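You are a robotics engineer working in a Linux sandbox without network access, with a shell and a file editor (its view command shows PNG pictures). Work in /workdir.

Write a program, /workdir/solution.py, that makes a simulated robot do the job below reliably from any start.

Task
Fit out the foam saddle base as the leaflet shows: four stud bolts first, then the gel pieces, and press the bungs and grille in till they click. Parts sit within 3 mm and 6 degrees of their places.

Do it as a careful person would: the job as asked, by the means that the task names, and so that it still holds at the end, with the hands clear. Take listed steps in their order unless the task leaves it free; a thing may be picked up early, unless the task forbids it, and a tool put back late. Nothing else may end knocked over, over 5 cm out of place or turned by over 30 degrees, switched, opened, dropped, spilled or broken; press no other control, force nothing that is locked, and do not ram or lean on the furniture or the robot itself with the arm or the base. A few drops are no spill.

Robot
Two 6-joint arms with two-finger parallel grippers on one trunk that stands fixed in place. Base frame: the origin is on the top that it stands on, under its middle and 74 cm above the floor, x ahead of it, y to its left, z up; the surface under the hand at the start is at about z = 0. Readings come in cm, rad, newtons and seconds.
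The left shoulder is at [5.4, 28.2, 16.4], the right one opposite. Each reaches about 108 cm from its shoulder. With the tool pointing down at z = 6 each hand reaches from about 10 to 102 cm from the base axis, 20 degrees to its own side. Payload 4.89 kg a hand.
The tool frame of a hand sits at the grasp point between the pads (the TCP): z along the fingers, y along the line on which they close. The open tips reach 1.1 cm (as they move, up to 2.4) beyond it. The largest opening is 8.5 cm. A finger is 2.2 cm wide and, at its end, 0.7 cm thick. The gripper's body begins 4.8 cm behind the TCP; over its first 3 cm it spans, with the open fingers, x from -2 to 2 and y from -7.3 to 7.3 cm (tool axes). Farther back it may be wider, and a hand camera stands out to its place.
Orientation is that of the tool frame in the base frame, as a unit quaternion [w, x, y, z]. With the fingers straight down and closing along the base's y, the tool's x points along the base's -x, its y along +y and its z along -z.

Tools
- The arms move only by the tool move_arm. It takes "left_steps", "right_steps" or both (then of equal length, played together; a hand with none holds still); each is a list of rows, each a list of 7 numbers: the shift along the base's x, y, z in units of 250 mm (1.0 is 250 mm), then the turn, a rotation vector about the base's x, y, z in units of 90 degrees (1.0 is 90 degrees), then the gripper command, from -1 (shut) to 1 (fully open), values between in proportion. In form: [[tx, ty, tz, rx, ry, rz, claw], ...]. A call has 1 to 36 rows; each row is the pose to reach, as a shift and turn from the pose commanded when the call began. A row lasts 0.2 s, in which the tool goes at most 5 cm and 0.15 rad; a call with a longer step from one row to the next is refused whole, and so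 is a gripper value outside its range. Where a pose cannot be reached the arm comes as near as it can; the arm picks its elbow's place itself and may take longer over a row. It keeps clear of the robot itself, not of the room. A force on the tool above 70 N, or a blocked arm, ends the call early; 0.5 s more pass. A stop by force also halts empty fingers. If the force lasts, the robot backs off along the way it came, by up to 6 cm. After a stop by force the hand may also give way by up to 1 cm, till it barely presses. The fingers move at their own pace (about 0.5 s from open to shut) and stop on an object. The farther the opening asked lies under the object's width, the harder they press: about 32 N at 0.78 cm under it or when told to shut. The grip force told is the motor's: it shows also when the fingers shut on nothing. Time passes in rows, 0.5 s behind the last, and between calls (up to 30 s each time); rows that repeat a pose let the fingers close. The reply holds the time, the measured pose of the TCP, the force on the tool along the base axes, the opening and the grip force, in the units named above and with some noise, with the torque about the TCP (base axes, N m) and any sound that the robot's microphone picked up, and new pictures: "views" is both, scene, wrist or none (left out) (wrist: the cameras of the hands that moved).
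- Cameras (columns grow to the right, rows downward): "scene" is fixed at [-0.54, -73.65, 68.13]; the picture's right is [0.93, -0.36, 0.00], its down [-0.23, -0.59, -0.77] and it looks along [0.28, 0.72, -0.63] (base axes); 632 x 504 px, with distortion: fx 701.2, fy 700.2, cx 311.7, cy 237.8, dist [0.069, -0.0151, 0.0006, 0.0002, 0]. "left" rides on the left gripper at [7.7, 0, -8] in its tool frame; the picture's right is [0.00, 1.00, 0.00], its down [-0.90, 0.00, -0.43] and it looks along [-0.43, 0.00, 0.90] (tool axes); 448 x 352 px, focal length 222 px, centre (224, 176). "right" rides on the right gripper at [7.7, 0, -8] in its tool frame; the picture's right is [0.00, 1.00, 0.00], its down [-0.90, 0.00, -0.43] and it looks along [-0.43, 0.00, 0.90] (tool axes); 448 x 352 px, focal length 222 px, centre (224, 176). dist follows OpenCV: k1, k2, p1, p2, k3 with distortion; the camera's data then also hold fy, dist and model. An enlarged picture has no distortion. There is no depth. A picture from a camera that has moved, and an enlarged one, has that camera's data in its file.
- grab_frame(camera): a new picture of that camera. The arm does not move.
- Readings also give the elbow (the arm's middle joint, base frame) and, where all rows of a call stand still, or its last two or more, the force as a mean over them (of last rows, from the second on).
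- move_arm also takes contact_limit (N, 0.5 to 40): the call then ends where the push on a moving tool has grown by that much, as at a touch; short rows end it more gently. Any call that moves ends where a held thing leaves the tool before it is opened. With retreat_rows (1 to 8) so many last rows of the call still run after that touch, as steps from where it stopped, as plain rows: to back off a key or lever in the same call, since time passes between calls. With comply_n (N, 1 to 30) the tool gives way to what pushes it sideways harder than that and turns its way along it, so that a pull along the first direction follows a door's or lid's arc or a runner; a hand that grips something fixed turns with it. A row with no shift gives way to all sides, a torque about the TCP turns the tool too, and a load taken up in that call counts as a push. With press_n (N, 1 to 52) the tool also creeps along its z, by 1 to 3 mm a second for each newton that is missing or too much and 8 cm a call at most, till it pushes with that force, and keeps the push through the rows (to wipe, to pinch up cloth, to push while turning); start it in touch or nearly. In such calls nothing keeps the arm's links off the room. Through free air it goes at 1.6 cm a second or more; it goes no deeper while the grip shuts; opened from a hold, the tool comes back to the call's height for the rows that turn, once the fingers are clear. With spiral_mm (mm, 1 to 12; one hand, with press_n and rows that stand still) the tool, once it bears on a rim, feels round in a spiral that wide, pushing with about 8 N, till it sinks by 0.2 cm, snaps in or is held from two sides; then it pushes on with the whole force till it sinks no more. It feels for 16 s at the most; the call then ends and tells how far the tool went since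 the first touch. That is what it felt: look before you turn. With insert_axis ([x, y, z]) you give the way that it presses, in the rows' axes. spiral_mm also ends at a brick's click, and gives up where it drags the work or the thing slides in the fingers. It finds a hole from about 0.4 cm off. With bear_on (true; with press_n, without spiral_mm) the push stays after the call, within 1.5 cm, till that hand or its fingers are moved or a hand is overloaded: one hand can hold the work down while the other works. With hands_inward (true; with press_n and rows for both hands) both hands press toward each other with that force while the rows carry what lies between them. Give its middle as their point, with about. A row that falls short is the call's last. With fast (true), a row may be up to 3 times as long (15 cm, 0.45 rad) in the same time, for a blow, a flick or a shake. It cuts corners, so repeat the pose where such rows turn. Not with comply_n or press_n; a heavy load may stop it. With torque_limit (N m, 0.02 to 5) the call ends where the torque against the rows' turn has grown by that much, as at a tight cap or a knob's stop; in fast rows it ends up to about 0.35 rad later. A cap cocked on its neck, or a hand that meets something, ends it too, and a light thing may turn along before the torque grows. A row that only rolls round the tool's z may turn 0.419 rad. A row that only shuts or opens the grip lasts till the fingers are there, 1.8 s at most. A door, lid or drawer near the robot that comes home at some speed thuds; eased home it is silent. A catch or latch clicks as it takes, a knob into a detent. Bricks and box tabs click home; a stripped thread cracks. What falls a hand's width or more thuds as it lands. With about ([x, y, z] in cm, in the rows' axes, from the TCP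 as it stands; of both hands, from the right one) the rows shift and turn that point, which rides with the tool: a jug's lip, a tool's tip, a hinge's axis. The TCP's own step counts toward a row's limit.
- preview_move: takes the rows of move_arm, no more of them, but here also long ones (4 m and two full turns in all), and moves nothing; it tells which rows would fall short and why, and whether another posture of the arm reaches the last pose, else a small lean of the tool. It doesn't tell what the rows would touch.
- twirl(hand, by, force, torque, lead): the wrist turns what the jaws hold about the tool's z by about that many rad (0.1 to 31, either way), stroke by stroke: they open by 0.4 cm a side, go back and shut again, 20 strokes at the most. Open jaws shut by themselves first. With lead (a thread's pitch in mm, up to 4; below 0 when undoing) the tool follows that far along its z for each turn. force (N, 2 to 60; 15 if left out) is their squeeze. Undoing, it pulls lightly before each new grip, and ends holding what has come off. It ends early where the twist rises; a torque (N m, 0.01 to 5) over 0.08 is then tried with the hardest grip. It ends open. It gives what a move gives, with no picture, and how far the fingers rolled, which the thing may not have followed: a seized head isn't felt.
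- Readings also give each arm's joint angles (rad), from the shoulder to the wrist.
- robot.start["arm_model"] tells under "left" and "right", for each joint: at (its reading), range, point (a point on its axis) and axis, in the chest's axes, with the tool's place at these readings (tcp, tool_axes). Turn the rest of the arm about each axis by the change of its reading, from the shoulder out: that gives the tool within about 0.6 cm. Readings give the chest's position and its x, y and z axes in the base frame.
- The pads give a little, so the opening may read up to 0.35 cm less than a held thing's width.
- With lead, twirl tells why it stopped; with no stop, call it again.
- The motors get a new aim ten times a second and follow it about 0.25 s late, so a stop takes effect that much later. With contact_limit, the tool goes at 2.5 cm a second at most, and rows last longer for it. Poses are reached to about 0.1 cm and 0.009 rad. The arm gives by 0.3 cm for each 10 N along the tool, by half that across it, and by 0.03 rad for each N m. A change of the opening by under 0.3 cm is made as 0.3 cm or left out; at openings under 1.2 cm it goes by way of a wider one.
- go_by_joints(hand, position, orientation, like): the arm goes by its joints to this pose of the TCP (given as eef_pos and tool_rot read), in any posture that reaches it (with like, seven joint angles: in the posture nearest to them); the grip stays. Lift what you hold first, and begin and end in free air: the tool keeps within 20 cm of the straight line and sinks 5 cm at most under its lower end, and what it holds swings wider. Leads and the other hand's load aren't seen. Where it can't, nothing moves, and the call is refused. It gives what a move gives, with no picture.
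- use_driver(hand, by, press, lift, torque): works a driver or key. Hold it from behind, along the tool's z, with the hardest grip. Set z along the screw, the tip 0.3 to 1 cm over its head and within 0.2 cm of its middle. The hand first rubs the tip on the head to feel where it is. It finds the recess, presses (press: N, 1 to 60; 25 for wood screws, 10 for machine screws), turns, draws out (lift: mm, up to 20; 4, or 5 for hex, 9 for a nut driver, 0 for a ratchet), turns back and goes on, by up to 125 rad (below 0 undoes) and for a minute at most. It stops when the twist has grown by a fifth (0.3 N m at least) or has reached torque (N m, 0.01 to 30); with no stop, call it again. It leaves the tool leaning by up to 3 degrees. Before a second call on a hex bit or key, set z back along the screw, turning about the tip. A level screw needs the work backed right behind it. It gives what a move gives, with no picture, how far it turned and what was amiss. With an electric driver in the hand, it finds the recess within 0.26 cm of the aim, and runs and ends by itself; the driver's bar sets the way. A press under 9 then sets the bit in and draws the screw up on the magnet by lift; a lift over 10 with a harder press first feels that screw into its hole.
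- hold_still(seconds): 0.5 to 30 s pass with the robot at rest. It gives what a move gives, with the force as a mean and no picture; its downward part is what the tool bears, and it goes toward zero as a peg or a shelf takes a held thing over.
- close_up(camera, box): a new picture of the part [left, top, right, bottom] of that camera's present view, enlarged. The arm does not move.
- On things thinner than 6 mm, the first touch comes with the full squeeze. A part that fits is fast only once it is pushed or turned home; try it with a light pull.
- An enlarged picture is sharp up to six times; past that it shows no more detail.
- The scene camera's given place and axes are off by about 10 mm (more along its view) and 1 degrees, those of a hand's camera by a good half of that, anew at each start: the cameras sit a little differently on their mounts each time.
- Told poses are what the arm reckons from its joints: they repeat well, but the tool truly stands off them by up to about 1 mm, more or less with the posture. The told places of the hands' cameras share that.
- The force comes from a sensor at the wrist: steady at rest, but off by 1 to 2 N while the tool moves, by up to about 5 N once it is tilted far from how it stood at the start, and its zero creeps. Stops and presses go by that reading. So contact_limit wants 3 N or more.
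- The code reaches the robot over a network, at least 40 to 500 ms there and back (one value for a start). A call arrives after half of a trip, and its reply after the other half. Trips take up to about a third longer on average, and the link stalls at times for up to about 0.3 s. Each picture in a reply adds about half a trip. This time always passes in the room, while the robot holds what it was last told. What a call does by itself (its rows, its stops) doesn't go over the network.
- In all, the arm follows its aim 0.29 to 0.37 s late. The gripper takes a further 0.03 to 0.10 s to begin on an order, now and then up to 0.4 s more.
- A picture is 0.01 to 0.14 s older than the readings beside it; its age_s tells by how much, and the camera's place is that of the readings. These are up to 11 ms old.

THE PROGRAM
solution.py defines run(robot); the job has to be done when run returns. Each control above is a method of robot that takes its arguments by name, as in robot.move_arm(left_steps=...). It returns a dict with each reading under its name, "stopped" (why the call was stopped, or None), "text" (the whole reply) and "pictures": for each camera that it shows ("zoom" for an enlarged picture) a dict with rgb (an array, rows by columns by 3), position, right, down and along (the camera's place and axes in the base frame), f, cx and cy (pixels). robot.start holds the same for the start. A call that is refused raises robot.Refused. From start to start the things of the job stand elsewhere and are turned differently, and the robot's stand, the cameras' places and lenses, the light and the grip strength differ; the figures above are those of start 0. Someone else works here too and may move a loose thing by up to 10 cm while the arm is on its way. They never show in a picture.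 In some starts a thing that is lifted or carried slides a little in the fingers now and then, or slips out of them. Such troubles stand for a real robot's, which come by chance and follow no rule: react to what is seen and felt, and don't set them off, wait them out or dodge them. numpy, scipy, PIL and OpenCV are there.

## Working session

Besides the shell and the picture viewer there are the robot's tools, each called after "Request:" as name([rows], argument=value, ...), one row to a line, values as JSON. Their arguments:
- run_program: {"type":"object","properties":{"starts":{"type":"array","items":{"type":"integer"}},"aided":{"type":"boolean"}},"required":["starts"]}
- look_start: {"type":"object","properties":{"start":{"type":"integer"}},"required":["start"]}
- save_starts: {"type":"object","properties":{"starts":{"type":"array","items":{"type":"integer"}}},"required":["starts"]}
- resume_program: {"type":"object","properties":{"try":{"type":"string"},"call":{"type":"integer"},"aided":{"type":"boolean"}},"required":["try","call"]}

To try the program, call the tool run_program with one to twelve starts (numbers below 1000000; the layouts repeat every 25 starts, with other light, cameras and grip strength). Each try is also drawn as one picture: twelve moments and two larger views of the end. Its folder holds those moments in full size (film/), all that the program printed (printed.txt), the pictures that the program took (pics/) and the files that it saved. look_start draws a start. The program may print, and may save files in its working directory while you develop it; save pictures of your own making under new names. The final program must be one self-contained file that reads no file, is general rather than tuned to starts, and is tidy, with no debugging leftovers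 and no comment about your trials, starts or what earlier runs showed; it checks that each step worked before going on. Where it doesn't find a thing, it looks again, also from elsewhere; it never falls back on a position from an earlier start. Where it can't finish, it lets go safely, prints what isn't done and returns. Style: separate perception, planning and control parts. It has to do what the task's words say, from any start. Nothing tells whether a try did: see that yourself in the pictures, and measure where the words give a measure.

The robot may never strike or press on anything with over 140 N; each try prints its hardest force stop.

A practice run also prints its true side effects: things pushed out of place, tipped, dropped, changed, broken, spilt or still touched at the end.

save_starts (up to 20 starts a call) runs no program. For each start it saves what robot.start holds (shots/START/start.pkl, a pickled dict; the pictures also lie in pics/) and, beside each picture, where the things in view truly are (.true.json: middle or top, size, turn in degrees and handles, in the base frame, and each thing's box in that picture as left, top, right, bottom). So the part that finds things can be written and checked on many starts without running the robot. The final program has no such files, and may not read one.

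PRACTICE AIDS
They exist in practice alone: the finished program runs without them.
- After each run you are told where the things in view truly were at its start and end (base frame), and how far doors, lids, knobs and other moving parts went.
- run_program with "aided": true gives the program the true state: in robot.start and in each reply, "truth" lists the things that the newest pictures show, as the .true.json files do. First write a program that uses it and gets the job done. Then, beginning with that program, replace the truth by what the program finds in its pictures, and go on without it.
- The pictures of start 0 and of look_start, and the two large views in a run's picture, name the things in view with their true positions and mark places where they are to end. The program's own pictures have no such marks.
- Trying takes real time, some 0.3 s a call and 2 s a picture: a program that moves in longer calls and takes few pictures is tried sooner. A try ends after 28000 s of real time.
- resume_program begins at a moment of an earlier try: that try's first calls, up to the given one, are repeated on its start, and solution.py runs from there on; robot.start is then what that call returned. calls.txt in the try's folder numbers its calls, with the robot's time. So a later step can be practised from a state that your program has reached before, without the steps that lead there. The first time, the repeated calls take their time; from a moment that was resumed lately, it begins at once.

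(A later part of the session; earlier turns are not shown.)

View /workdir/view/scenes0.png

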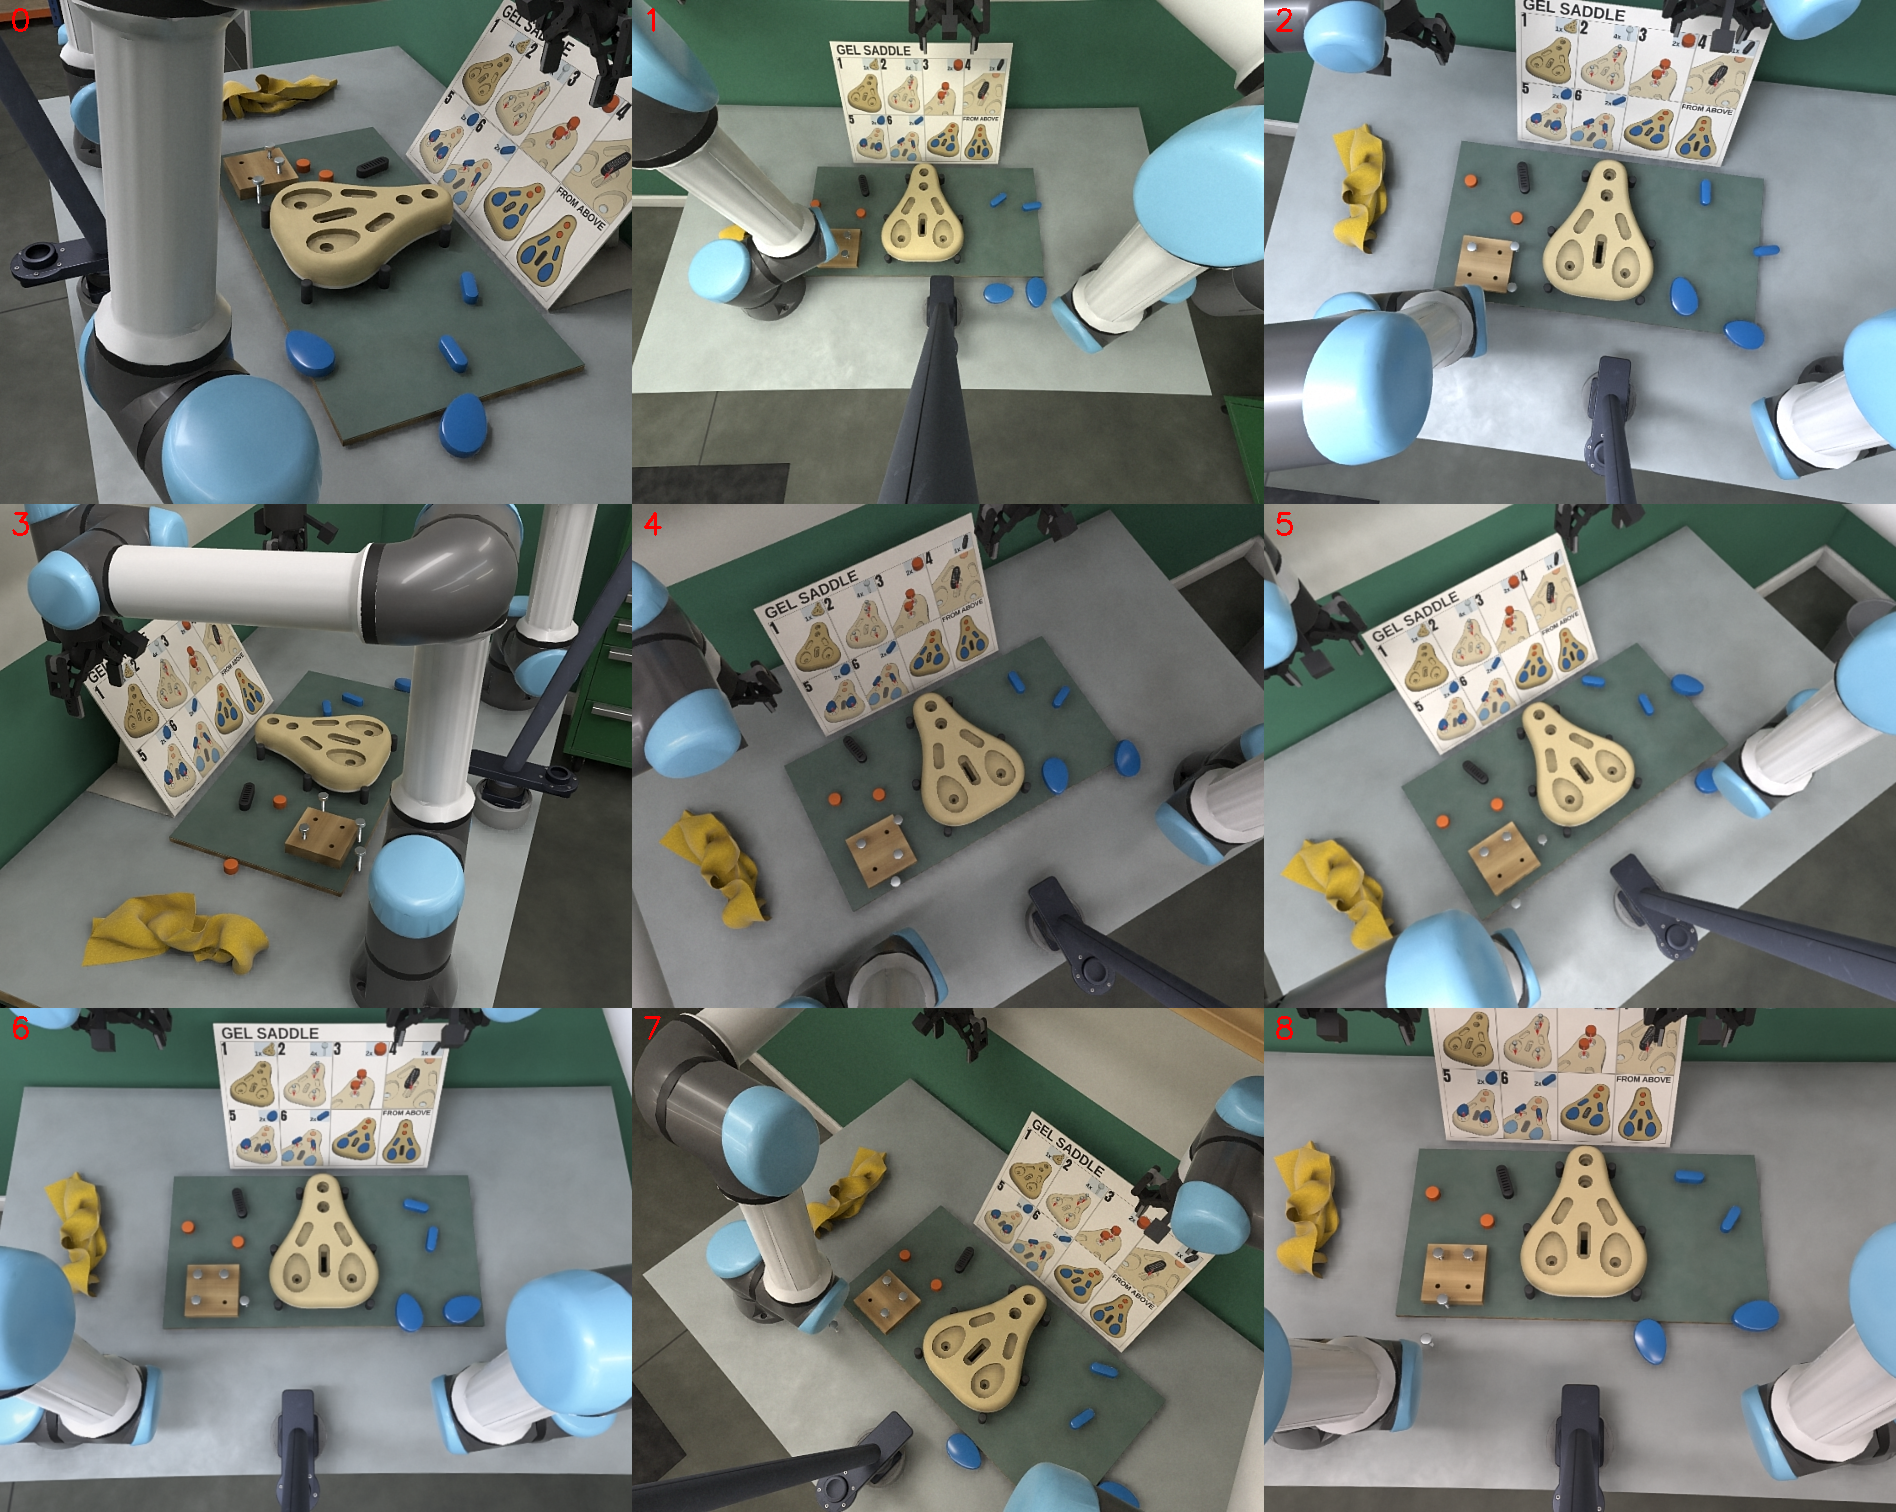

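View /workdir/view/scenes1.png

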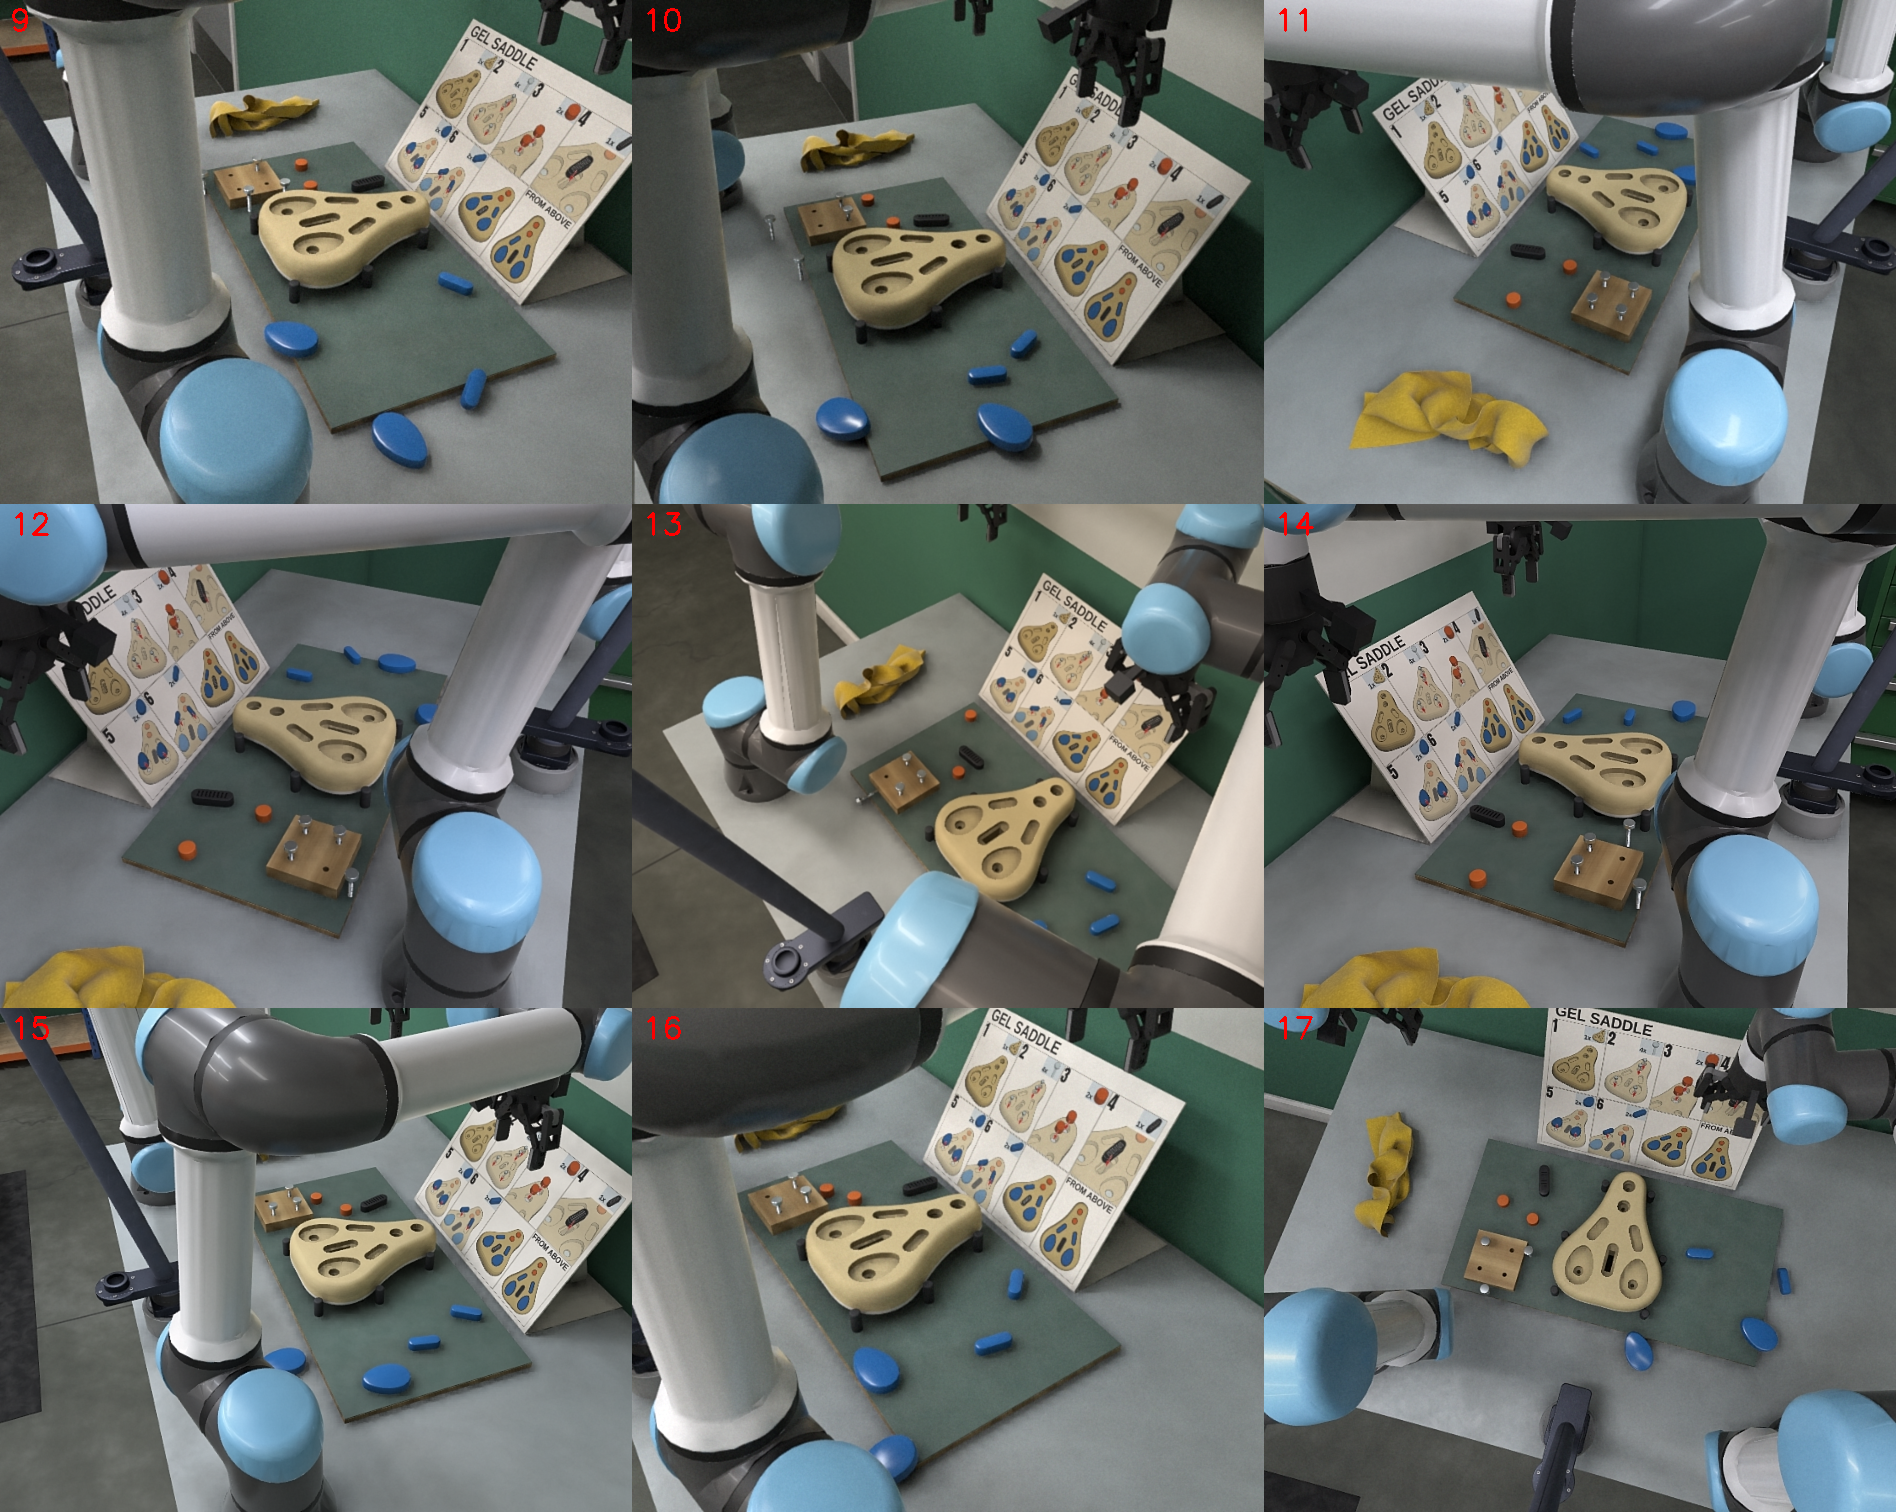

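```bash
cd /workdir; cat > dev/lib0.py <<'E'
import numpy as np, cv2, pickle
from scipy.spatial.transform import Rotation as Rot
def quat_R(q): return Rot.from_quat([q[1],q[2],q[3],q[0]]).as_matrix()
DOWN=np.diag([-1.,1,-1])
def Rz(a): return Rot.from_rotvec([0,0,a]).as_matrix()
def Ry(a): return Rot.from_rotvec([0,a,0]).as_matrix()
def Rx(a): return Rot.from_rotvec([a,0,0]).as_matrix()
class Bot:
    def __init__(s,robot):
        s.r=robot; s.last=robot.start
        s.p={h:np.array(s.last[h+'_eef_pos'],float) for h in('left','right')}
        s.R={h:quat_R(s.last[h+'_tool_rot']) for h in('left','right')}
        s.g={h:s.last[h+'_width'] for h in('left','right')}
        s.log=[]
    def rows(s,h,way,step=4.5,turn=0.14):
        p0,R0=s.p[h],s.R[h]; p,R=p0,R0; rows=[]
        for (q,Q,g) in way:
            q=p if q is None else np.array(q,float); Q=R if Q is None else Q
            g=s.g[h] if g is None else g
            rv=Rot.from_matrix(Q@R.T).as_rotvec()
            n=max(1,int(np.ceil(max(np.linalg.norm(q-p)/step,np.linalg.norm(rv)/turn))))
            for i in range(1,n+1):
                rows.append((p+(q-p)*i/n,Rot.from_rotvec(rv*i/n).as_matrix()@R,g))
            p,R=q,Q; s.g[h]=g
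        return rows
    def go(s,h,way,step=4.5,**kw):
        rows=s.rows(h,way,step)
        while rows:
            part,rows=rows[:36],rows[36:]
            st=[[*((p-s.p[h])/25),*(Rot.from_matrix(R@s.R[h].T).as_rotvec()/(np.pi/2)),float(np.clip(g/4.25-1,-1,1))] for p,R,g in part]
            s.last=s.r.move_arm(**{h+'_steps':[[float(x) for x in r] for r in st]},**kw)
            s.p[h],s.R[h]=part[-1][0],part[-1][1]
            l=s.last
            print('go',h,s.p[h].round(2),'->',l[h+'_eef_pos'],'rerr',Rot.from_matrix(quat_R(l[h+'_tool_rot'])@s.R[h].T).as_rotvec().round(3),'F',l[h+'_wrist_force'],'w',l[h+'_width'],l[h+'_gripper_force'],l['stopped'],'t',l['time_s'])
            if l['stopped']:
                s.p[h]=np.array(l[h+'_eef_pos'],float); break
        return s.last
    def shot(s,cam,box=None):
        r=s.r.grab_frame(camera=cam) if box is None else s.r.close_up(camera=cam,box=[int(b) for b in box])
        s.log.append(r); return r
    def proj(s,h,P):
        R=s.R[h]; c=s.p[h]+R@[7.7,0,-8]; d=np.array(P)-c
        z=d@(R@[-.432,0,.902]); return np.array([224+222*d@(R@[0,1,0])/z,176+222*d@(R@[-.902,0,-.432])/z]),z
    def zoom(s,h,P,size):
        uv,z=s.proj(h,P); r=max(222*size/2/z,30); 
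        return s.shot(h,[uv[0]-r*1.27,uv[1]-r,uv[0]+r*1.27,uv[1]+r])
E
cat dev/lib0.py > solution.py; cat >> solution.py <<'E'
def run(robot):
    b=Bot(robot)
    b.go('left',[([40,30,30],DOWN,None)])
    b.go('right',[([47,0,30],Ry(-0.5)@DOWN,None)])
    r=b.shot('right'); print(r['text']); print(r.keys())
    for P in [(60,10,8),(60,-10,8),(66,10,18),(66,-10,18)]:
        r=b.zoom('right',P,18)
    print(r['text']); print({k:(v if k!='rgb' else v.shape) for k,v in r['pictures']['zoom'].items()})
    V=Ry(0.447)@DOWN
    def cam(h,c):
        b.go(h,[(np.array(c)-V@[7.7,0,-8],V,None)])
    cam('right',[36,0,32]); b.shot('right'); b.zoom('right',(36,0,7),30)
    cam('right',[30,0,25]); b.shot('right'); b.zoom('right',(30,0,7),14)
    cam('right',[42,0,25]); b.shot('right'); b.zoom('right',(42,0,7),14)
    b.go('right',[([35,-25,25],DOWN,None)])
    cam('left',[28,21,24]); b.shot('left'); b.zoom('left',(27,20,4),14)
    cam('left',[40,18,22]); b.shot('left'); b.zoom('left',(40,18,2),16)
    for r in b.log: print(r.get('truth'))
    pickle.dump(b.log,open('log.pkl','wb'))
E
```

```text
(no output)
```

Request:
run_program(starts=[0], aided=true)

```text
start 0: the program ran to its end; ended at 19 s after 23 calls; force stops 0; side effects: none; picture: runs/004_start0/film.png
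truly, at the start (base frame, cm): stud bolt middle [24.2, 14.9, 3.6], turned -42.0 degrees; stud bolt middle [29.0, 19.0, 3.6], turned -90.0 degrees; stud bolt middle [29.0, 24.0, 3.6], turned -90.0 degrees; large gel pad middle [20.2, -18.3, 2.0], turned 19.0 degrees; large gel pad middle [33.0, -33.8, 1.4], turned -41.0 degrees; slim gel strip middle [44.8, -14.9, 2.0], turned 158.0 degrees; slim gel strip middle [36.8, -24.6, 2.0], turned 178.0 degrees; orange bung middle [36.5, 17.0, 2.0], turned -90.0 degrees; orange bung middle [34.1, 21.5, 2.0], turned -148.0 degrees; vent grille middle [45.0, 17.0, 2.0], turned -75.0 degrees; gel leaflet middle [63.0, 0.0, 13.3], turned -90.0 degrees; foam saddle base middle [36.2, 0.0, 5.2], turned -90.0 degrees; gel work board middle [35.5, 0.0, 2.3], turned -90.0 degrees; yellow cloth middle [37.6, 48.2, 1.8], its own corners [[26.0, 44.4, 0.1], [35.1, 47.7, 0.1], [49.4, 57.6, 0.1], [38.7, 43.6, 5.5]], 21% lying open
truly, at the end (base frame, cm): stud bolt middle [24.2, 14.9, 3.6], turned -42.0 degrees; stud bolt middle [14.9, 23.8, 2.4], turned -122.0 degrees; stud bolt middle [29.0, 19.0, 3.6], turned -90.0 degrees; stud bolt middle [29.0, 24.0, 3.6], turned -90.0 degrees; large gel pad middle [20.2, -18.3, 2.0], turned 19.0 degrees; large gel pad middle [33.0, -33.8, 1.4], turned -41.0 degrees; slim gel strip middle [44.8, -14.9, 2.0], turned 158.0 degrees; slim gel strip middle [36.8, -24.6, 2.0], turned 178.0 degrees; orange bung middle [36.5, 17.0, 2.0], turned -90.0 degrees; orange bung middle [34.1, 21.5, 2.0], turned -148.0 degrees; vent grille middle [45.0, 17.0, 2.0], turned -75.0 degrees; gel work board middle [35.5, 0.0, 2.3], turned -90.0 degrees; foam saddle base middle [36.2, 0.0, 5.2], turned -90.0 degrees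; gel leaflet middle [63.0, 0.0, 13.3], turned -90.0 degrees
e', 'centre': [36.2, 0.0, 5.2], 'size': [20.9, 27.1, 4.7], 'yaw': -90.0, 'tilt': 0, 'foot_top_z': [2.8, 7.5]}, {'name': 'gel leaflet', 'centre': [63.0, 0.0, 13.3], 'size': [42.0, 19.3, 26.5], 'yaw': -90.0, 'tilt': 0, 'foot_top_z': [0.0, 26.5]}, {'name': 'yellow cloth', 'centre': [37.6, 48.2, 1.8], 'corners': [[27.2, 49.8, 0.1], [26.0, 44.4, 0.1], [52.3, 50.9, 0.1], [49.4, 57.6, 0.1]], 'top_z': 5.7, 'own_corners': [[26.0, 44.4, 0.1], [35.1, 47.7, 0.1], [49.4, 57.6, 0.1], [38.7, 43.6, 5.5]], 'lies_open': 0.21}]
[{'name': 'stud bolt', 'centre': [24.2, 14.9, 3.6], 'size': [1.8, 1.8, 4.7], 'yaw': -42.0, 'tilt': 0, 'foot_top_z': [1.2, 5.9]}, {'name': 'stud bolt', 'centre': [29.0, 19.0, 3.6], 'size': [1.8, 1.8, 4.7], 'yaw': -90.0, 'tilt': 0, 'foot_top_z': [1.2, 5.9]}, {'name': 'stud bolt', 'centre': [29.0, 24.0, 3.6], 'size': [1.8, 1.8, 4.7], 'yaw': -90.0, 'tilt': 0, 'foot_top_z': [1.2, 5.9]}, {'name': 'large gel pad', 'centre': [20.2, -18.3, 2.0], 'size': [5.0, 7.6, 1.6], 'yaw': 19.0, 'tilt': 0, 'foot_top_z': [1.2, 2.8]}, {'name': 'large gel pad', 'centre': [33.0, -33.8, 1.4], 'size': [5.0, 7.6, 1.6], 'yaw': -41.0, 'tilt': 12, 'foot_top_z': [-0.2, 3.1]}, {'name': 'slim gel strip', 'centre': [44.8, -14.9, 2.0], 'size': [1.9, 5.3, 1.6], 'yaw': 158.0, 'tilt': 0, 'foot_top_z': [1.2, 2.8]}, {'name': 'slim gel strip', 'centre': [36.8, -24.6, 2.0], 'size': [1.9, 5.3, 1.6], 'yaw': 178.0, 'tilt': 0, 'foot_top_z': [1.2, 2.8]}, {'name': 'orange bung', 'centre': [36.5, 17.0, 2.0], 'size': [2.4, 2.4, 1.6], 'yaw': -90.0, 'tilt': 0, 'foot_top_z': [1.2, 2.8]}, {'name': 'orange bung', 'centre': [34.1, 21.5, 2.0], 'size': [2.4, 2.4, 1.6], 'yaw': -148.0, 'tilt': 0, 'foot_top_z': [1.2, 2.8]}, {'name': 'vent grille', 'centre': [45.0, 17.0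, 2.0], 'size': [2.1, 6.5, 1.6], 'yaw': -75.0, 'tilt': 0, 'foot_top_z': [1.2, 2.8]}, {'name': 'gel work board', 'centre': [35.5, 0.0, 2.3], 'size': [62.0, 32.0, 4.6], 'yaw': -90.0, 'tilt': 0, 'foot_top_z': [0.0, 4.6]}, {'name': 'foam saddle base', 'centre': [36.2, 0.0, 5.2], 'size': [20.9, 27.1, 4.7], 'yaw': -90.0, 'tilt': 0, 'foot_top_z': [2.8, 7.5]}, {'name': 'gel leaflet', 'centre': [63.0, 0.0, 13.3], 'size': [42.0, 19.3, 26.5], 'yaw': -90.0, 'tilt': 0, 'foot_top_z': [0.0, 26.5]}, {'name': 'yellow cloth', 'centre': [37.6, 48.2, 1.8], 'corners': [[27.2, 49.8, 0.1], [26.0, 44.4, 0.1], [52.3, 50.9, 0.1], [49.4, 57.6, 0.1]], 'top_z': 5.7, 'own_corners': [[26.0, 44.4, 0.1], [35.1, 47.7, 0.1], [49.4, 57.6, 0.1], [38.7, 43.6, 5.5]], 'lies_open': 0.21}]
```

```bash
cd /workdir/runs/004_start0; ls . pics; cut -c1-400 printed.txt | head -70; cat calls.txt | cut -c1-200 | head -30; python3 -c "
import cv2,glob
for f in sorted(glob.glob('pics/*.png')): print(f,cv2.imread(f).shape)"
```

```text
.:
calls.txt
film
film.png
log.pkl
pics
printed.txt
solution.py

pics:
000_left.json
000_left.png
000_right.json
000_right.png
000_scene.json
000_scene.png
003_right.json
003_right.png
004_zoom.json
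004_zoom.png
005_zoom.json
005_zoom.png
006_zoom.json
006_zoom.png
007_zoom.json
007_zoom.png
010_right.json
010_right.png
011_zoom.json
011_zoom.png
013_right.json
013_right.png
014_zoom.json
014_zoom.png
016_right.json
016_right.png
017_zoom.json
017_zoom.png
021_left.json
021_left.png
022_zoom.json
022_zoom.png
024_left.json
024_left.png
025_zoom.json
025_zoom.png
go left [40. 30. 30.] -> [39.95, 29.98, 29.99] rerr [-0.002 -0.004  0.   ] F [0.0, -0.1, -0.3] w 8.51 0.0 None t 1.6
go right [47.  0. 30.] -> [47.0, 0.03, 30.07] rerr [-0.001  0.003 -0.004] F [-0.4, -1.2, -0.3] w 8.51 0.0 None t 3.2
taken
dict_keys(['stopped', 'text', 'taken', 'truth', 'pictures'])
2.91 times; it has an f, cx and cy of its own
{'position': array([36.49,  0.07, 33.44]), 'right': array([ 0.0021,  1.    , -0.0018]), 'down': array([5.879e-01, 2.000e-04, 8.089e-01]), 'along': array([ 0.8089, -0.0028, -0.5879]), 'f': 646.2, 'cx': 421.8, 'cy': 81.5, 'age_s': 0.072, 'rgb': (352, 448, 3)}
go right [39.49  0.   21.46] -> [39.52, 0.0, 21.51] rerr [ 0.002 -0.004 -0.   ] F [0.9, 0.5, -0.5] w 8.51 0.1 None t 7.2
go right [33.49  0.   14.46] -> [33.47, 0.05, 14.5] rerr [ 0.002 -0.001 -0.   ] F [1.2, 1.4, 0.0] w 8.51 0.0 None t 9.4
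go right [45.49  0.   14.46] -> [45.5, 0.02, 14.45] rerr [ 0.002  0.001 -0.   ] F [0.7, 1.1, -0.6] w 8.51 0.2 None t 11.6
go right [ 35. -25.  25.] -> [34.94, -25.0, 24.97] rerr [ 0.006 -0.    -0.004] F [-0.1, 0.3, -0.1] w 8.51 0.1 None t 14.7
go left [31.49 21.   13.46] -> [31.51, 20.96, 13.41] rerr [ 0.004 -0.004 -0.001] F [0.3, -0.4, 0.1] w 8.51 0.1 None t 16.5
go left [43.49 18.   11.46] -> [43.53, 18.04, 11.37] rerr [0.001 0.003 0.004] F [-0.5, -0.3, -0.5] w 8.51 0.2 None t 18.6
[{'name': 'stud bolt', 'centre': [24.2, 14.9, 3.6], 'size': [1.8, 1.8, 4.7], 'yaw': -42.0, 'tilt': 0, 'foot_top_z': [1.2, 5.9]}, {'name': 'stud bolt', 'centre': [29.0, 19.0, 3.6], 'size': [1.8, 1.8, 4.7], 'yaw': -90.0, 'tilt': 0, 'foot_top_z': [1.2, 5.9]}, {'name': 'stud bolt', 'centre': [29.0, 24.0, 3.6], 'size': [1.8, 1.8, 4.7], 'yaw': -90.0, 'tilt': 0, 'foot_top_z': [1.2, 5.9]}, {'name': 'large
[{'name': 'stud bolt', 'centre': [24.2, 14.9, 3.6], 'size': [1.8, 1.8, 4.7], 'yaw': -42.0, 'tilt': 0, 'foot_top_z': [1.2, 5.9]}, {'name': 'stud bolt', 'centre': [29.0, 19.0, 3.6], 'size': [1.8, 1.8, 4.7], 'yaw': -90.0, 'tilt': 0, 'foot_top_z': [1.2, 5.9]}, {'name': 'stud bolt', 'centre': [29.0, 24.0, 3.6], 'size': [1.8, 1.8, 4.7], 'yaw': -90.0, 'tilt': 0, 'foot_top_z': [1.2, 5.9]}, {'name': 'large
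[{'name': 'stud bolt', 'centre': [24.2, 14.9, 3.6], 'size': [1.8, 1.8, 4.7], 'yaw': -42.0, 'tilt': 0, 'foot_top_z': [1.2, 5.9]}, {'name': 'stud bolt', 'centre': [29.0, 19.0, 3.6], 'size': [1.8, 1.8, 4.7], 'yaw': -90.0, 'tilt': 0, 'foot_top_z': [1.2, 5.9]}, {'name': 'stud bolt', 'centre': [29.0, 24.0, 3.6], 'size': [1.8, 1.8, 4.7], 'yaw': -90.0, 'tilt': 0, 'foot_top_z': [1.2, 5.9]}, {'name': 'large
[{'name': 'stud bolt', 'centre': [24.2, 14.9, 3.6], 'size': [1.8, 1.8, 4.7], 'yaw': -42.0, 'tilt': 0, 'foot_top_z': [1.2, 5.9]}, {'name': 'stud bolt', 'centre': [29.0, 19.0, 3.6], 'size': [1.8, 1.8, 4.7], 'yaw': -90.0, 'tilt': 0, 'foot_top_z': [1.2, 5.9]}, {'name': 'stud bolt', 'centre': [29.0, 24.0, 3.6], 'size': [1.8, 1.8, 4.7], 'yaw': -90.0, 'tilt': 0, 'foot_top_z': [1.2, 5.9]}, {'name': 'large
[{'name': 'stud bolt', 'centre': [24.2, 14.9, 3.6], 'size': [1.8, 1.8, 4.7], 'yaw': -42.0, 'tilt': 0, 'foot_top_z': [1.2, 5.9]}, {'name': 'stud bolt', 'centre': [29.0, 19.0, 3.6], 'size': [1.8, 1.8, 4.7], 'yaw': -90.0, 'tilt': 0, 'foot_top_z': [1.2, 5.9]}, {'name': 'stud bolt', 'centre': [29.0, 24.0, 3.6], 'size': [1.8, 1.8, 4.7], 'yaw': -90.0, 'tilt': 0, 'foot_top_z': [1.2, 5.9]}, {'name': 'large
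[{'name': 'stud bolt', 'centre': [24.2, 14.9, 3.6], 'size': [1.8, 1.8, 4.7], 'yaw': -42.0, 'tilt': 0, 'foot_top_z': [1.2, 5.9]}, {'name': 'stud bolt', 'centre': [14.9, 23.8, 2.4], 'size': [1.8, 1.8, 4.7], 'yaw': -122.0, 'tilt': 0, 'foot_top_z': [0.0, 4.7]}, {'name': 'stud bolt', 'centre': [29.0, 19.0, 3.6], 'size': [1.8, 1.8, 4.7], 'yaw': -90.0, 'tilt': 0, 'foot_top_z': [1.2, 5.9]}, {'name': 'stud
[{'name': 'stud bolt', 'centre': [24.2, 14.9, 3.6], 'size': [1.8, 1.8, 4.7], 'yaw': -42.0, 'tilt': 0, 'foot_top_z': [1.2, 5.9]}, {'name': 'stud bolt', 'centre': [14.9, 23.8, 2.4], 'size': [1.8, 1.8, 4.7], 'yaw': -122.0, 'tilt': 0, 'foot_top_z': [0.0, 4.7]}, {'name': 'stud bolt', 'centre': [29.0, 19.0, 3.6], 'size': [1.8, 1.8, 4.7], 'yaw': -90.0, 'tilt': 0, 'foot_top_z': [1.2, 5.9]}, {'name': 'stud
[{'name': 'stud bolt', 'centre': [24.2, 14.9, 3.6], 'size': [1.8, 1.8, 4.7], 'yaw': -42.0, 'tilt': 0, 'foot_top_z': [1.2, 5.9]}, {'name': 'stud bolt', 'centre': [14.9, 23.8, 2.4], 'size': [1.8, 1.8, 4.7], 'yaw': -122.0, 'tilt': 0, 'foot_top_z': [0.0, 4.7]}, {'name': 'stud bolt', 'centre': [29.0, 19.0, 3.6], 'size': [1.8, 1.8, 4.7], 'yaw': -90.0, 'tilt': 0, 'foot_top_z': [1.2, 5.9]}, {'name': 'stud
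[{'name': 'stud bolt', 'centre': [24.2, 14.9, 3.6], 'size': [1.8, 1.8, 4.7], 'yaw': -42.0, 'tilt': 0, 'foot_top_z': [1.2, 5.9]}, {'name': 'stud bolt', 'centre': [14.9, 23.8, 2.4], 'size': [1.8, 1.8, 4.7], 'yaw': -122.0, 'tilt': 0, 'foot_top_z': [0.0, 4.7]}, {'name': 'stud bolt', 'centre': [29.0, 19.0, 3.6], 'size': [1.8, 1.8, 4.7], 'yaw': -90.0, 'tilt': 0, 'foot_top_z': [1.2, 5.9]}, {'name': 'stud
[{'name': 'stud bolt', 'centre': [24.2, 14.9, 3.6], 'size': [1.8, 1.8, 4.7], 'yaw': -42.0, 'tilt': 0, 'foot_top_z': [1.2, 5.9]}, {'name': 'stud bolt', 'centre': [29.0, 19.0, 3.6], 'size': [1.8, 1.8, 4.7], 'yaw': -90.0, 'tilt': 0, 'foot_top_z': [1.2, 5.9]}, {'name': 'stud bolt', 'centre': [29.0, 24.0, 3.6], 'size': [1.8, 1.8, 4.7], 'yaw': -90.0, 'tilt': 0, 'foot_top_z': [1.2, 5.9]}, {'name': 'large
[{'name': 'stud bolt', 'centre': [24.2, 14.9, 3.6], 'size': [1.8, 1.8, 4.7], 'yaw': -42.0, 'tilt': 0, 'foot_top_z': [1.2, 5.9]}, {'name': 'stud bolt', 'centre': [29.0, 19.0, 3.6], 'size': [1.8, 1.8, 4.7], 'yaw': -90.0, 'tilt': 0, 'foot_top_z': [1.2, 5.9]}, {'name': 'stud bolt', 'centre': [29.0, 24.0, 3.6], 'size': [1.8, 1.8, 4.7], 'yaw': -90.0, 'tilt': 0, 'foot_top_z': [1.2, 5.9]}, {'name': 'large
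[{'name': 'stud bolt', 'centre': [24.2, 14.9, 3.6], 'size': [1.8, 1.8, 4.7], 'yaw': -42.0, 'tilt': 0, 'foot_top_z': [1.2, 5.9]}, {'name': 'stud bolt', 'centre': [14.9, 23.8, 2.4], 'size': [1.8, 1.8, 4.7], 'yaw': -122.0, 'tilt': 0, 'foot_top_z': [0.0, 4.7]}, {'name': 'stud bolt', 'centre': [29.0, 19.0, 3.6], 'size': [1.8, 1.8, 4.7], 'yaw': -90.0, 'tilt': 0, 'foot_top_z': [1.2, 5.9]}, {'name': 'stud
[{'name': 'stud bolt', 'centre': [24.2, 14.9, 3.6], 'size': [1.8, 1.8, 4.7], 'yaw': -42.0, 'tilt': 0, 'foot_top_z': [1.2, 5.9]}, {'name': 'stud bolt', 'centre': [14.9, 23.8, 2.4], 'size': [1.8, 1.8, 4.7], 'yaw': -122.0, 'tilt': 0, 'foot_top_z': [0.0, 4.7]}, {'name': 'stud bolt', 'centre': [29.0, 19.0, 3.6], 'size': [1.8, 1.8, 4.7], 'yaw': -90.0, 'tilt': 0, 'foot_top_z': [1.2, 5.9]}, {'name': 'stud
[{'name': 'stud bolt', 'centre': [24.2, 14.9, 3.6], 'size': [1.8, 1.8, 4.7], 'yaw': -42.0, 'tilt': 0, 'foot_top_z': [1.2, 5.9]}, {'name': 'stud bolt', 'centre': [29.0, 19.0, 3.6], 'size': [1.8, 1.8, 4.7], 'yaw': -90.0, 'tilt': 0, 'foot_top_z': [1.2, 5.9]}, {'name': 'stud bolt', 'centre': [29.0, 24.0, 3.6], 'size': [1.8, 1.8, 4.7], 'yaw': -90.0, 'tilt': 0, 'foot_top_z': [1.2, 5.9]}, {'name': 'large
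[{'name': 'stud bolt', 'centre': [24.2, 14.9, 3.6], 'size': [1.8, 1.8, 4.7], 'yaw': -42.0, 'tilt': 0, 'foot_top_z': [1.2, 5.9]}, {'name': 'stud bolt', 'centre': [29.0, 19.0, 3.6], 'size': [1.8, 1.8, 4.7], 'yaw': -90.0, 'tilt': 0, 'foot_top_z': [1.2, 5.9]}, {'name': 'stud bolt', 'centre': [29.0, 24.0, 3.6], 'size': [1.8, 1.8, 4.7], 'yaw': -90.0, 'tilt': 0, 'foot_top_z': [1.2, 5.9]}, {'name': 'large
1 1.6 s move_arm
2 3.2 s move_arm
3 3.5 s grab_frame
4 3.8 s close_up
5 4.2 s close_up
6 4.5 s close_up
7 4.8 s close_up
8 7.2 s move_arm
9 7.5 s grab_frame
10 7.8 s close_up
11 9.4 s move_arm
12 9.6 s grab_frame
13 10.0 s close_up
14 11.6 s move_arm
15 11.9 s grab_frame
16 12.2 s close_up
17 14.7 s move_arm
18 16.5 s move_arm
19 16.8 s grab_frame
20 17.1 s close_up
21 18.6 s move_arm
22 18.8 s grab_frame
23 19.2 s close_up
pics/000_left.png (352, 448, 3)
pics/000_right.png (352, 448, 3)
pics/000_scene.png (504, 632, 3)
pics/003_right.png (352, 448, 3)
pics/004_zoom.png (352, 448, 3)
pics/005_zoom.png (352, 448, 3)
pics/006_zoom.png (352, 448, 3)
pics/007_zoom.png (352, 448, 3)
pics/010_right.png (352, 448, 3)
pics/011_zoom.png (352, 448, 3)
pics/013_right.png (352, 448, 3)
pics/014_zoom.png (352, 448, 3)
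pics/016_right.png (352, 448, 3)
pics/017_zoom.png (352, 448, 3)
pics/021_left.png (352, 448, 3)
pics/022_zoom.png (352, 448, 3)
pics/024_left.png (352, 448, 3)
pics/025_zoom.png (352, 448, 3)
```

```bash
cd /workdir; cat > dev/mont.py <<'E'
import sys,cv2,numpy as np,os
def mont(ims,cols,out,scale=1):
    h=max(i.shape[0] for i in ims); w=max(i.shape[1] for i in ims)
    ims=[np.pad(i,((0,h-i.shape[0]),(0,w-i.shape[1]),(0,0))) for i in ims]
    while len(ims)%cols: ims.append(ims[0]*0)
    m=np.vstack([np.hstack(ims[i:i+cols]) for i in range(0,len(ims),cols)])
    if scale!=1: m=cv2.resize(m,None,fx=scale,fy=scale,interpolation=cv2.INTER_AREA if scale<1 else cv2.INTER_CUBIC)
    cv2.imwrite(out,m)
if __name__=='__main__':
    out,cols,scale=sys.argv[1],int(sys.argv[2]),float(sys.argv[3]); ims=[]
    for f in sys.argv[4:]:
        i=cv2.imread(f); cv2.putText(i,os.path.basename(f)[:-4],(4,16),0,.55,(0,0,255),2); ims.append(i)
    mont(ims,cols,out,scale)
E
P=runs/004_start0/pics; python3 - <<E
import sys;sys.path.insert(0,'dev')
from mont import *
mont([cv2.imread('$P/00%d_zoom.png'%i)[::-1,::-1] for i in (6,7,4,5)],2,'view/a.png',1.4)
E
python3 dev/mont.py view/b.png 3 1 $P/011_zoom.png $P/014_zoom.png $P/017_zoom.png $P/021_left.png $P/022_zoom.png $P/025_zoom.png
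```

```text
(no output)
```

View /workdir/view/a.png

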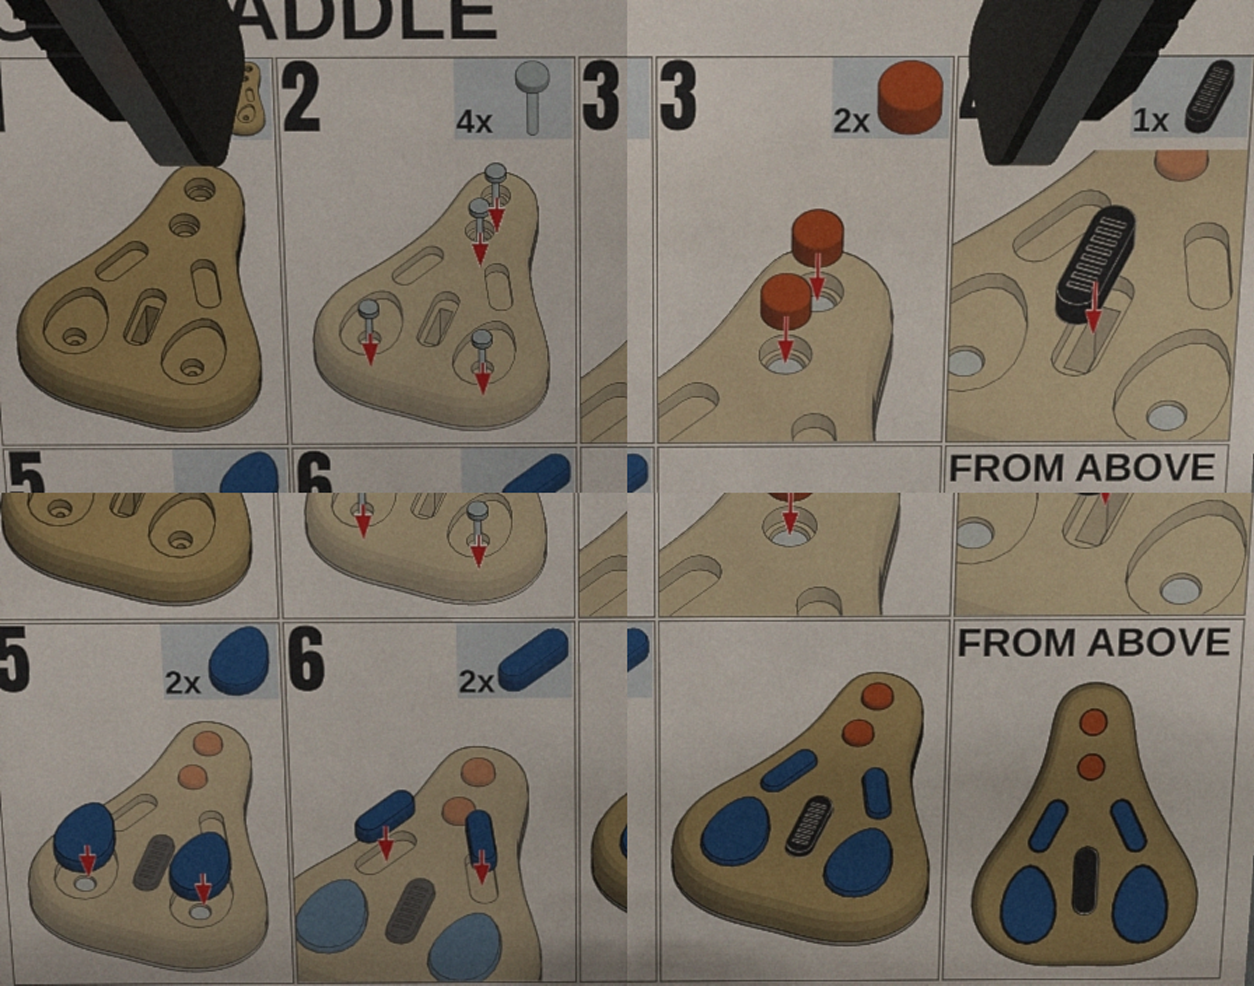

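View /workdir/view/b.png

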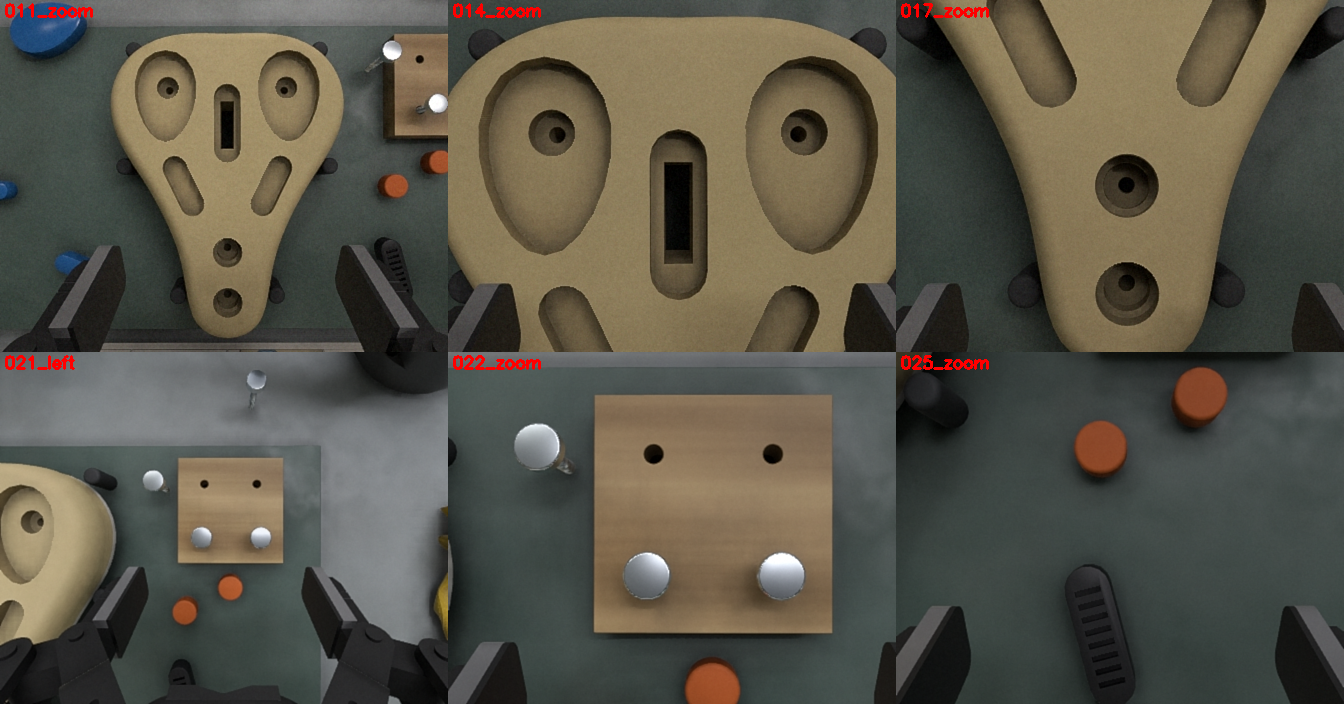

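```bash
cd /workdir; cat >> dev/lib0.py <<'E'
    def view(s,h,P,dist,yaw,tilt):
        # camera looks at P from dist; tilt = angle of optical axis from vertical
        R=Rz(np.radians(yaw))@Ry(0.447-np.radians(tilt))@DOWN
        c=np.array(P)-dist*(R@[-.432,0,.902])
        s.go(h,[(c-R@[7.7,0,-8],R,None)]+[(None,None,None)]*2)
E
cat dev/lib0.py > solution.py; cat >> solution.py <<'E'
def run(robot):
    b=Bot(robot)
    b.go('left',[([35,40,32],DOWN,None)])
    S=np.array([35,0,7.5])
    for yaw,tilt,d in [(0,0,26),(0,25,26),(0,45,26),(60,30,26),(120,25,26),(60,5,24),(-45,25,26),(-100,20,26),(-45,5,34)]:
        b.view('right',S,d,yaw,tilt); b.zoom('right',S,21)
    for P,sz in [((29,-5.2,7.5),9.5),((29,5.2,7.5),9.5),((31.5,0,7.5),8),((36.5,-3.8,7.5),7),((36.5,3.8,7.5),7),((42.2,0,7.5),4),((46.5,0,7.5),4)]:
        b.view('right',P,16,0,0); b.zoom('right',P,sz)
        if sz>9: b.zoom('right',(28,P[1],6),3)
        b.view('right',P,17,0,22); b.zoom('right',P,sz)
        if sz>9: b.zoom('right',(28,P[1],6),3)
    b.go('right',[([35,-15,20],DOWN,None)])
    for h,P,yaw,sz in [('right',(25.5,-17,2),20,8.5),('right',(37,-22,2),-12,6),('left',(45,17,2),15,7),('left',(36.5,17,2),0,3),('left',(24,24,5),0,4)]:
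        b.go(h,[([P[0],P[1],22],DOWN,None)])
        b.view(h,P,19,yaw,0); b.zoom(h,P,sz)
        b.view(h,P,20,yaw,35); b.zoom(h,P,sz)
        sg=1 if h=='right' else -1
        b.view(h,P,22,yaw+90*sg,35); b.zoom(h,P,sz)
        b.view(h,P,22,yaw+90*sg,55); b.zoom(h,P,sz)
        b.go(h,[([P[0],P[1],22],DOWN,None)])
    pickle.dump(b.log,open('log.pkl','wb'))
E
sed -i 's/s.log.append(r); return r/s.log.append(dict(r,state={k:v for k,v in s.last.items() if k not in ("pictures","truth")},cam=cam)); return r/' dev/lib0.py solution.py
```

```text
(no output)
```

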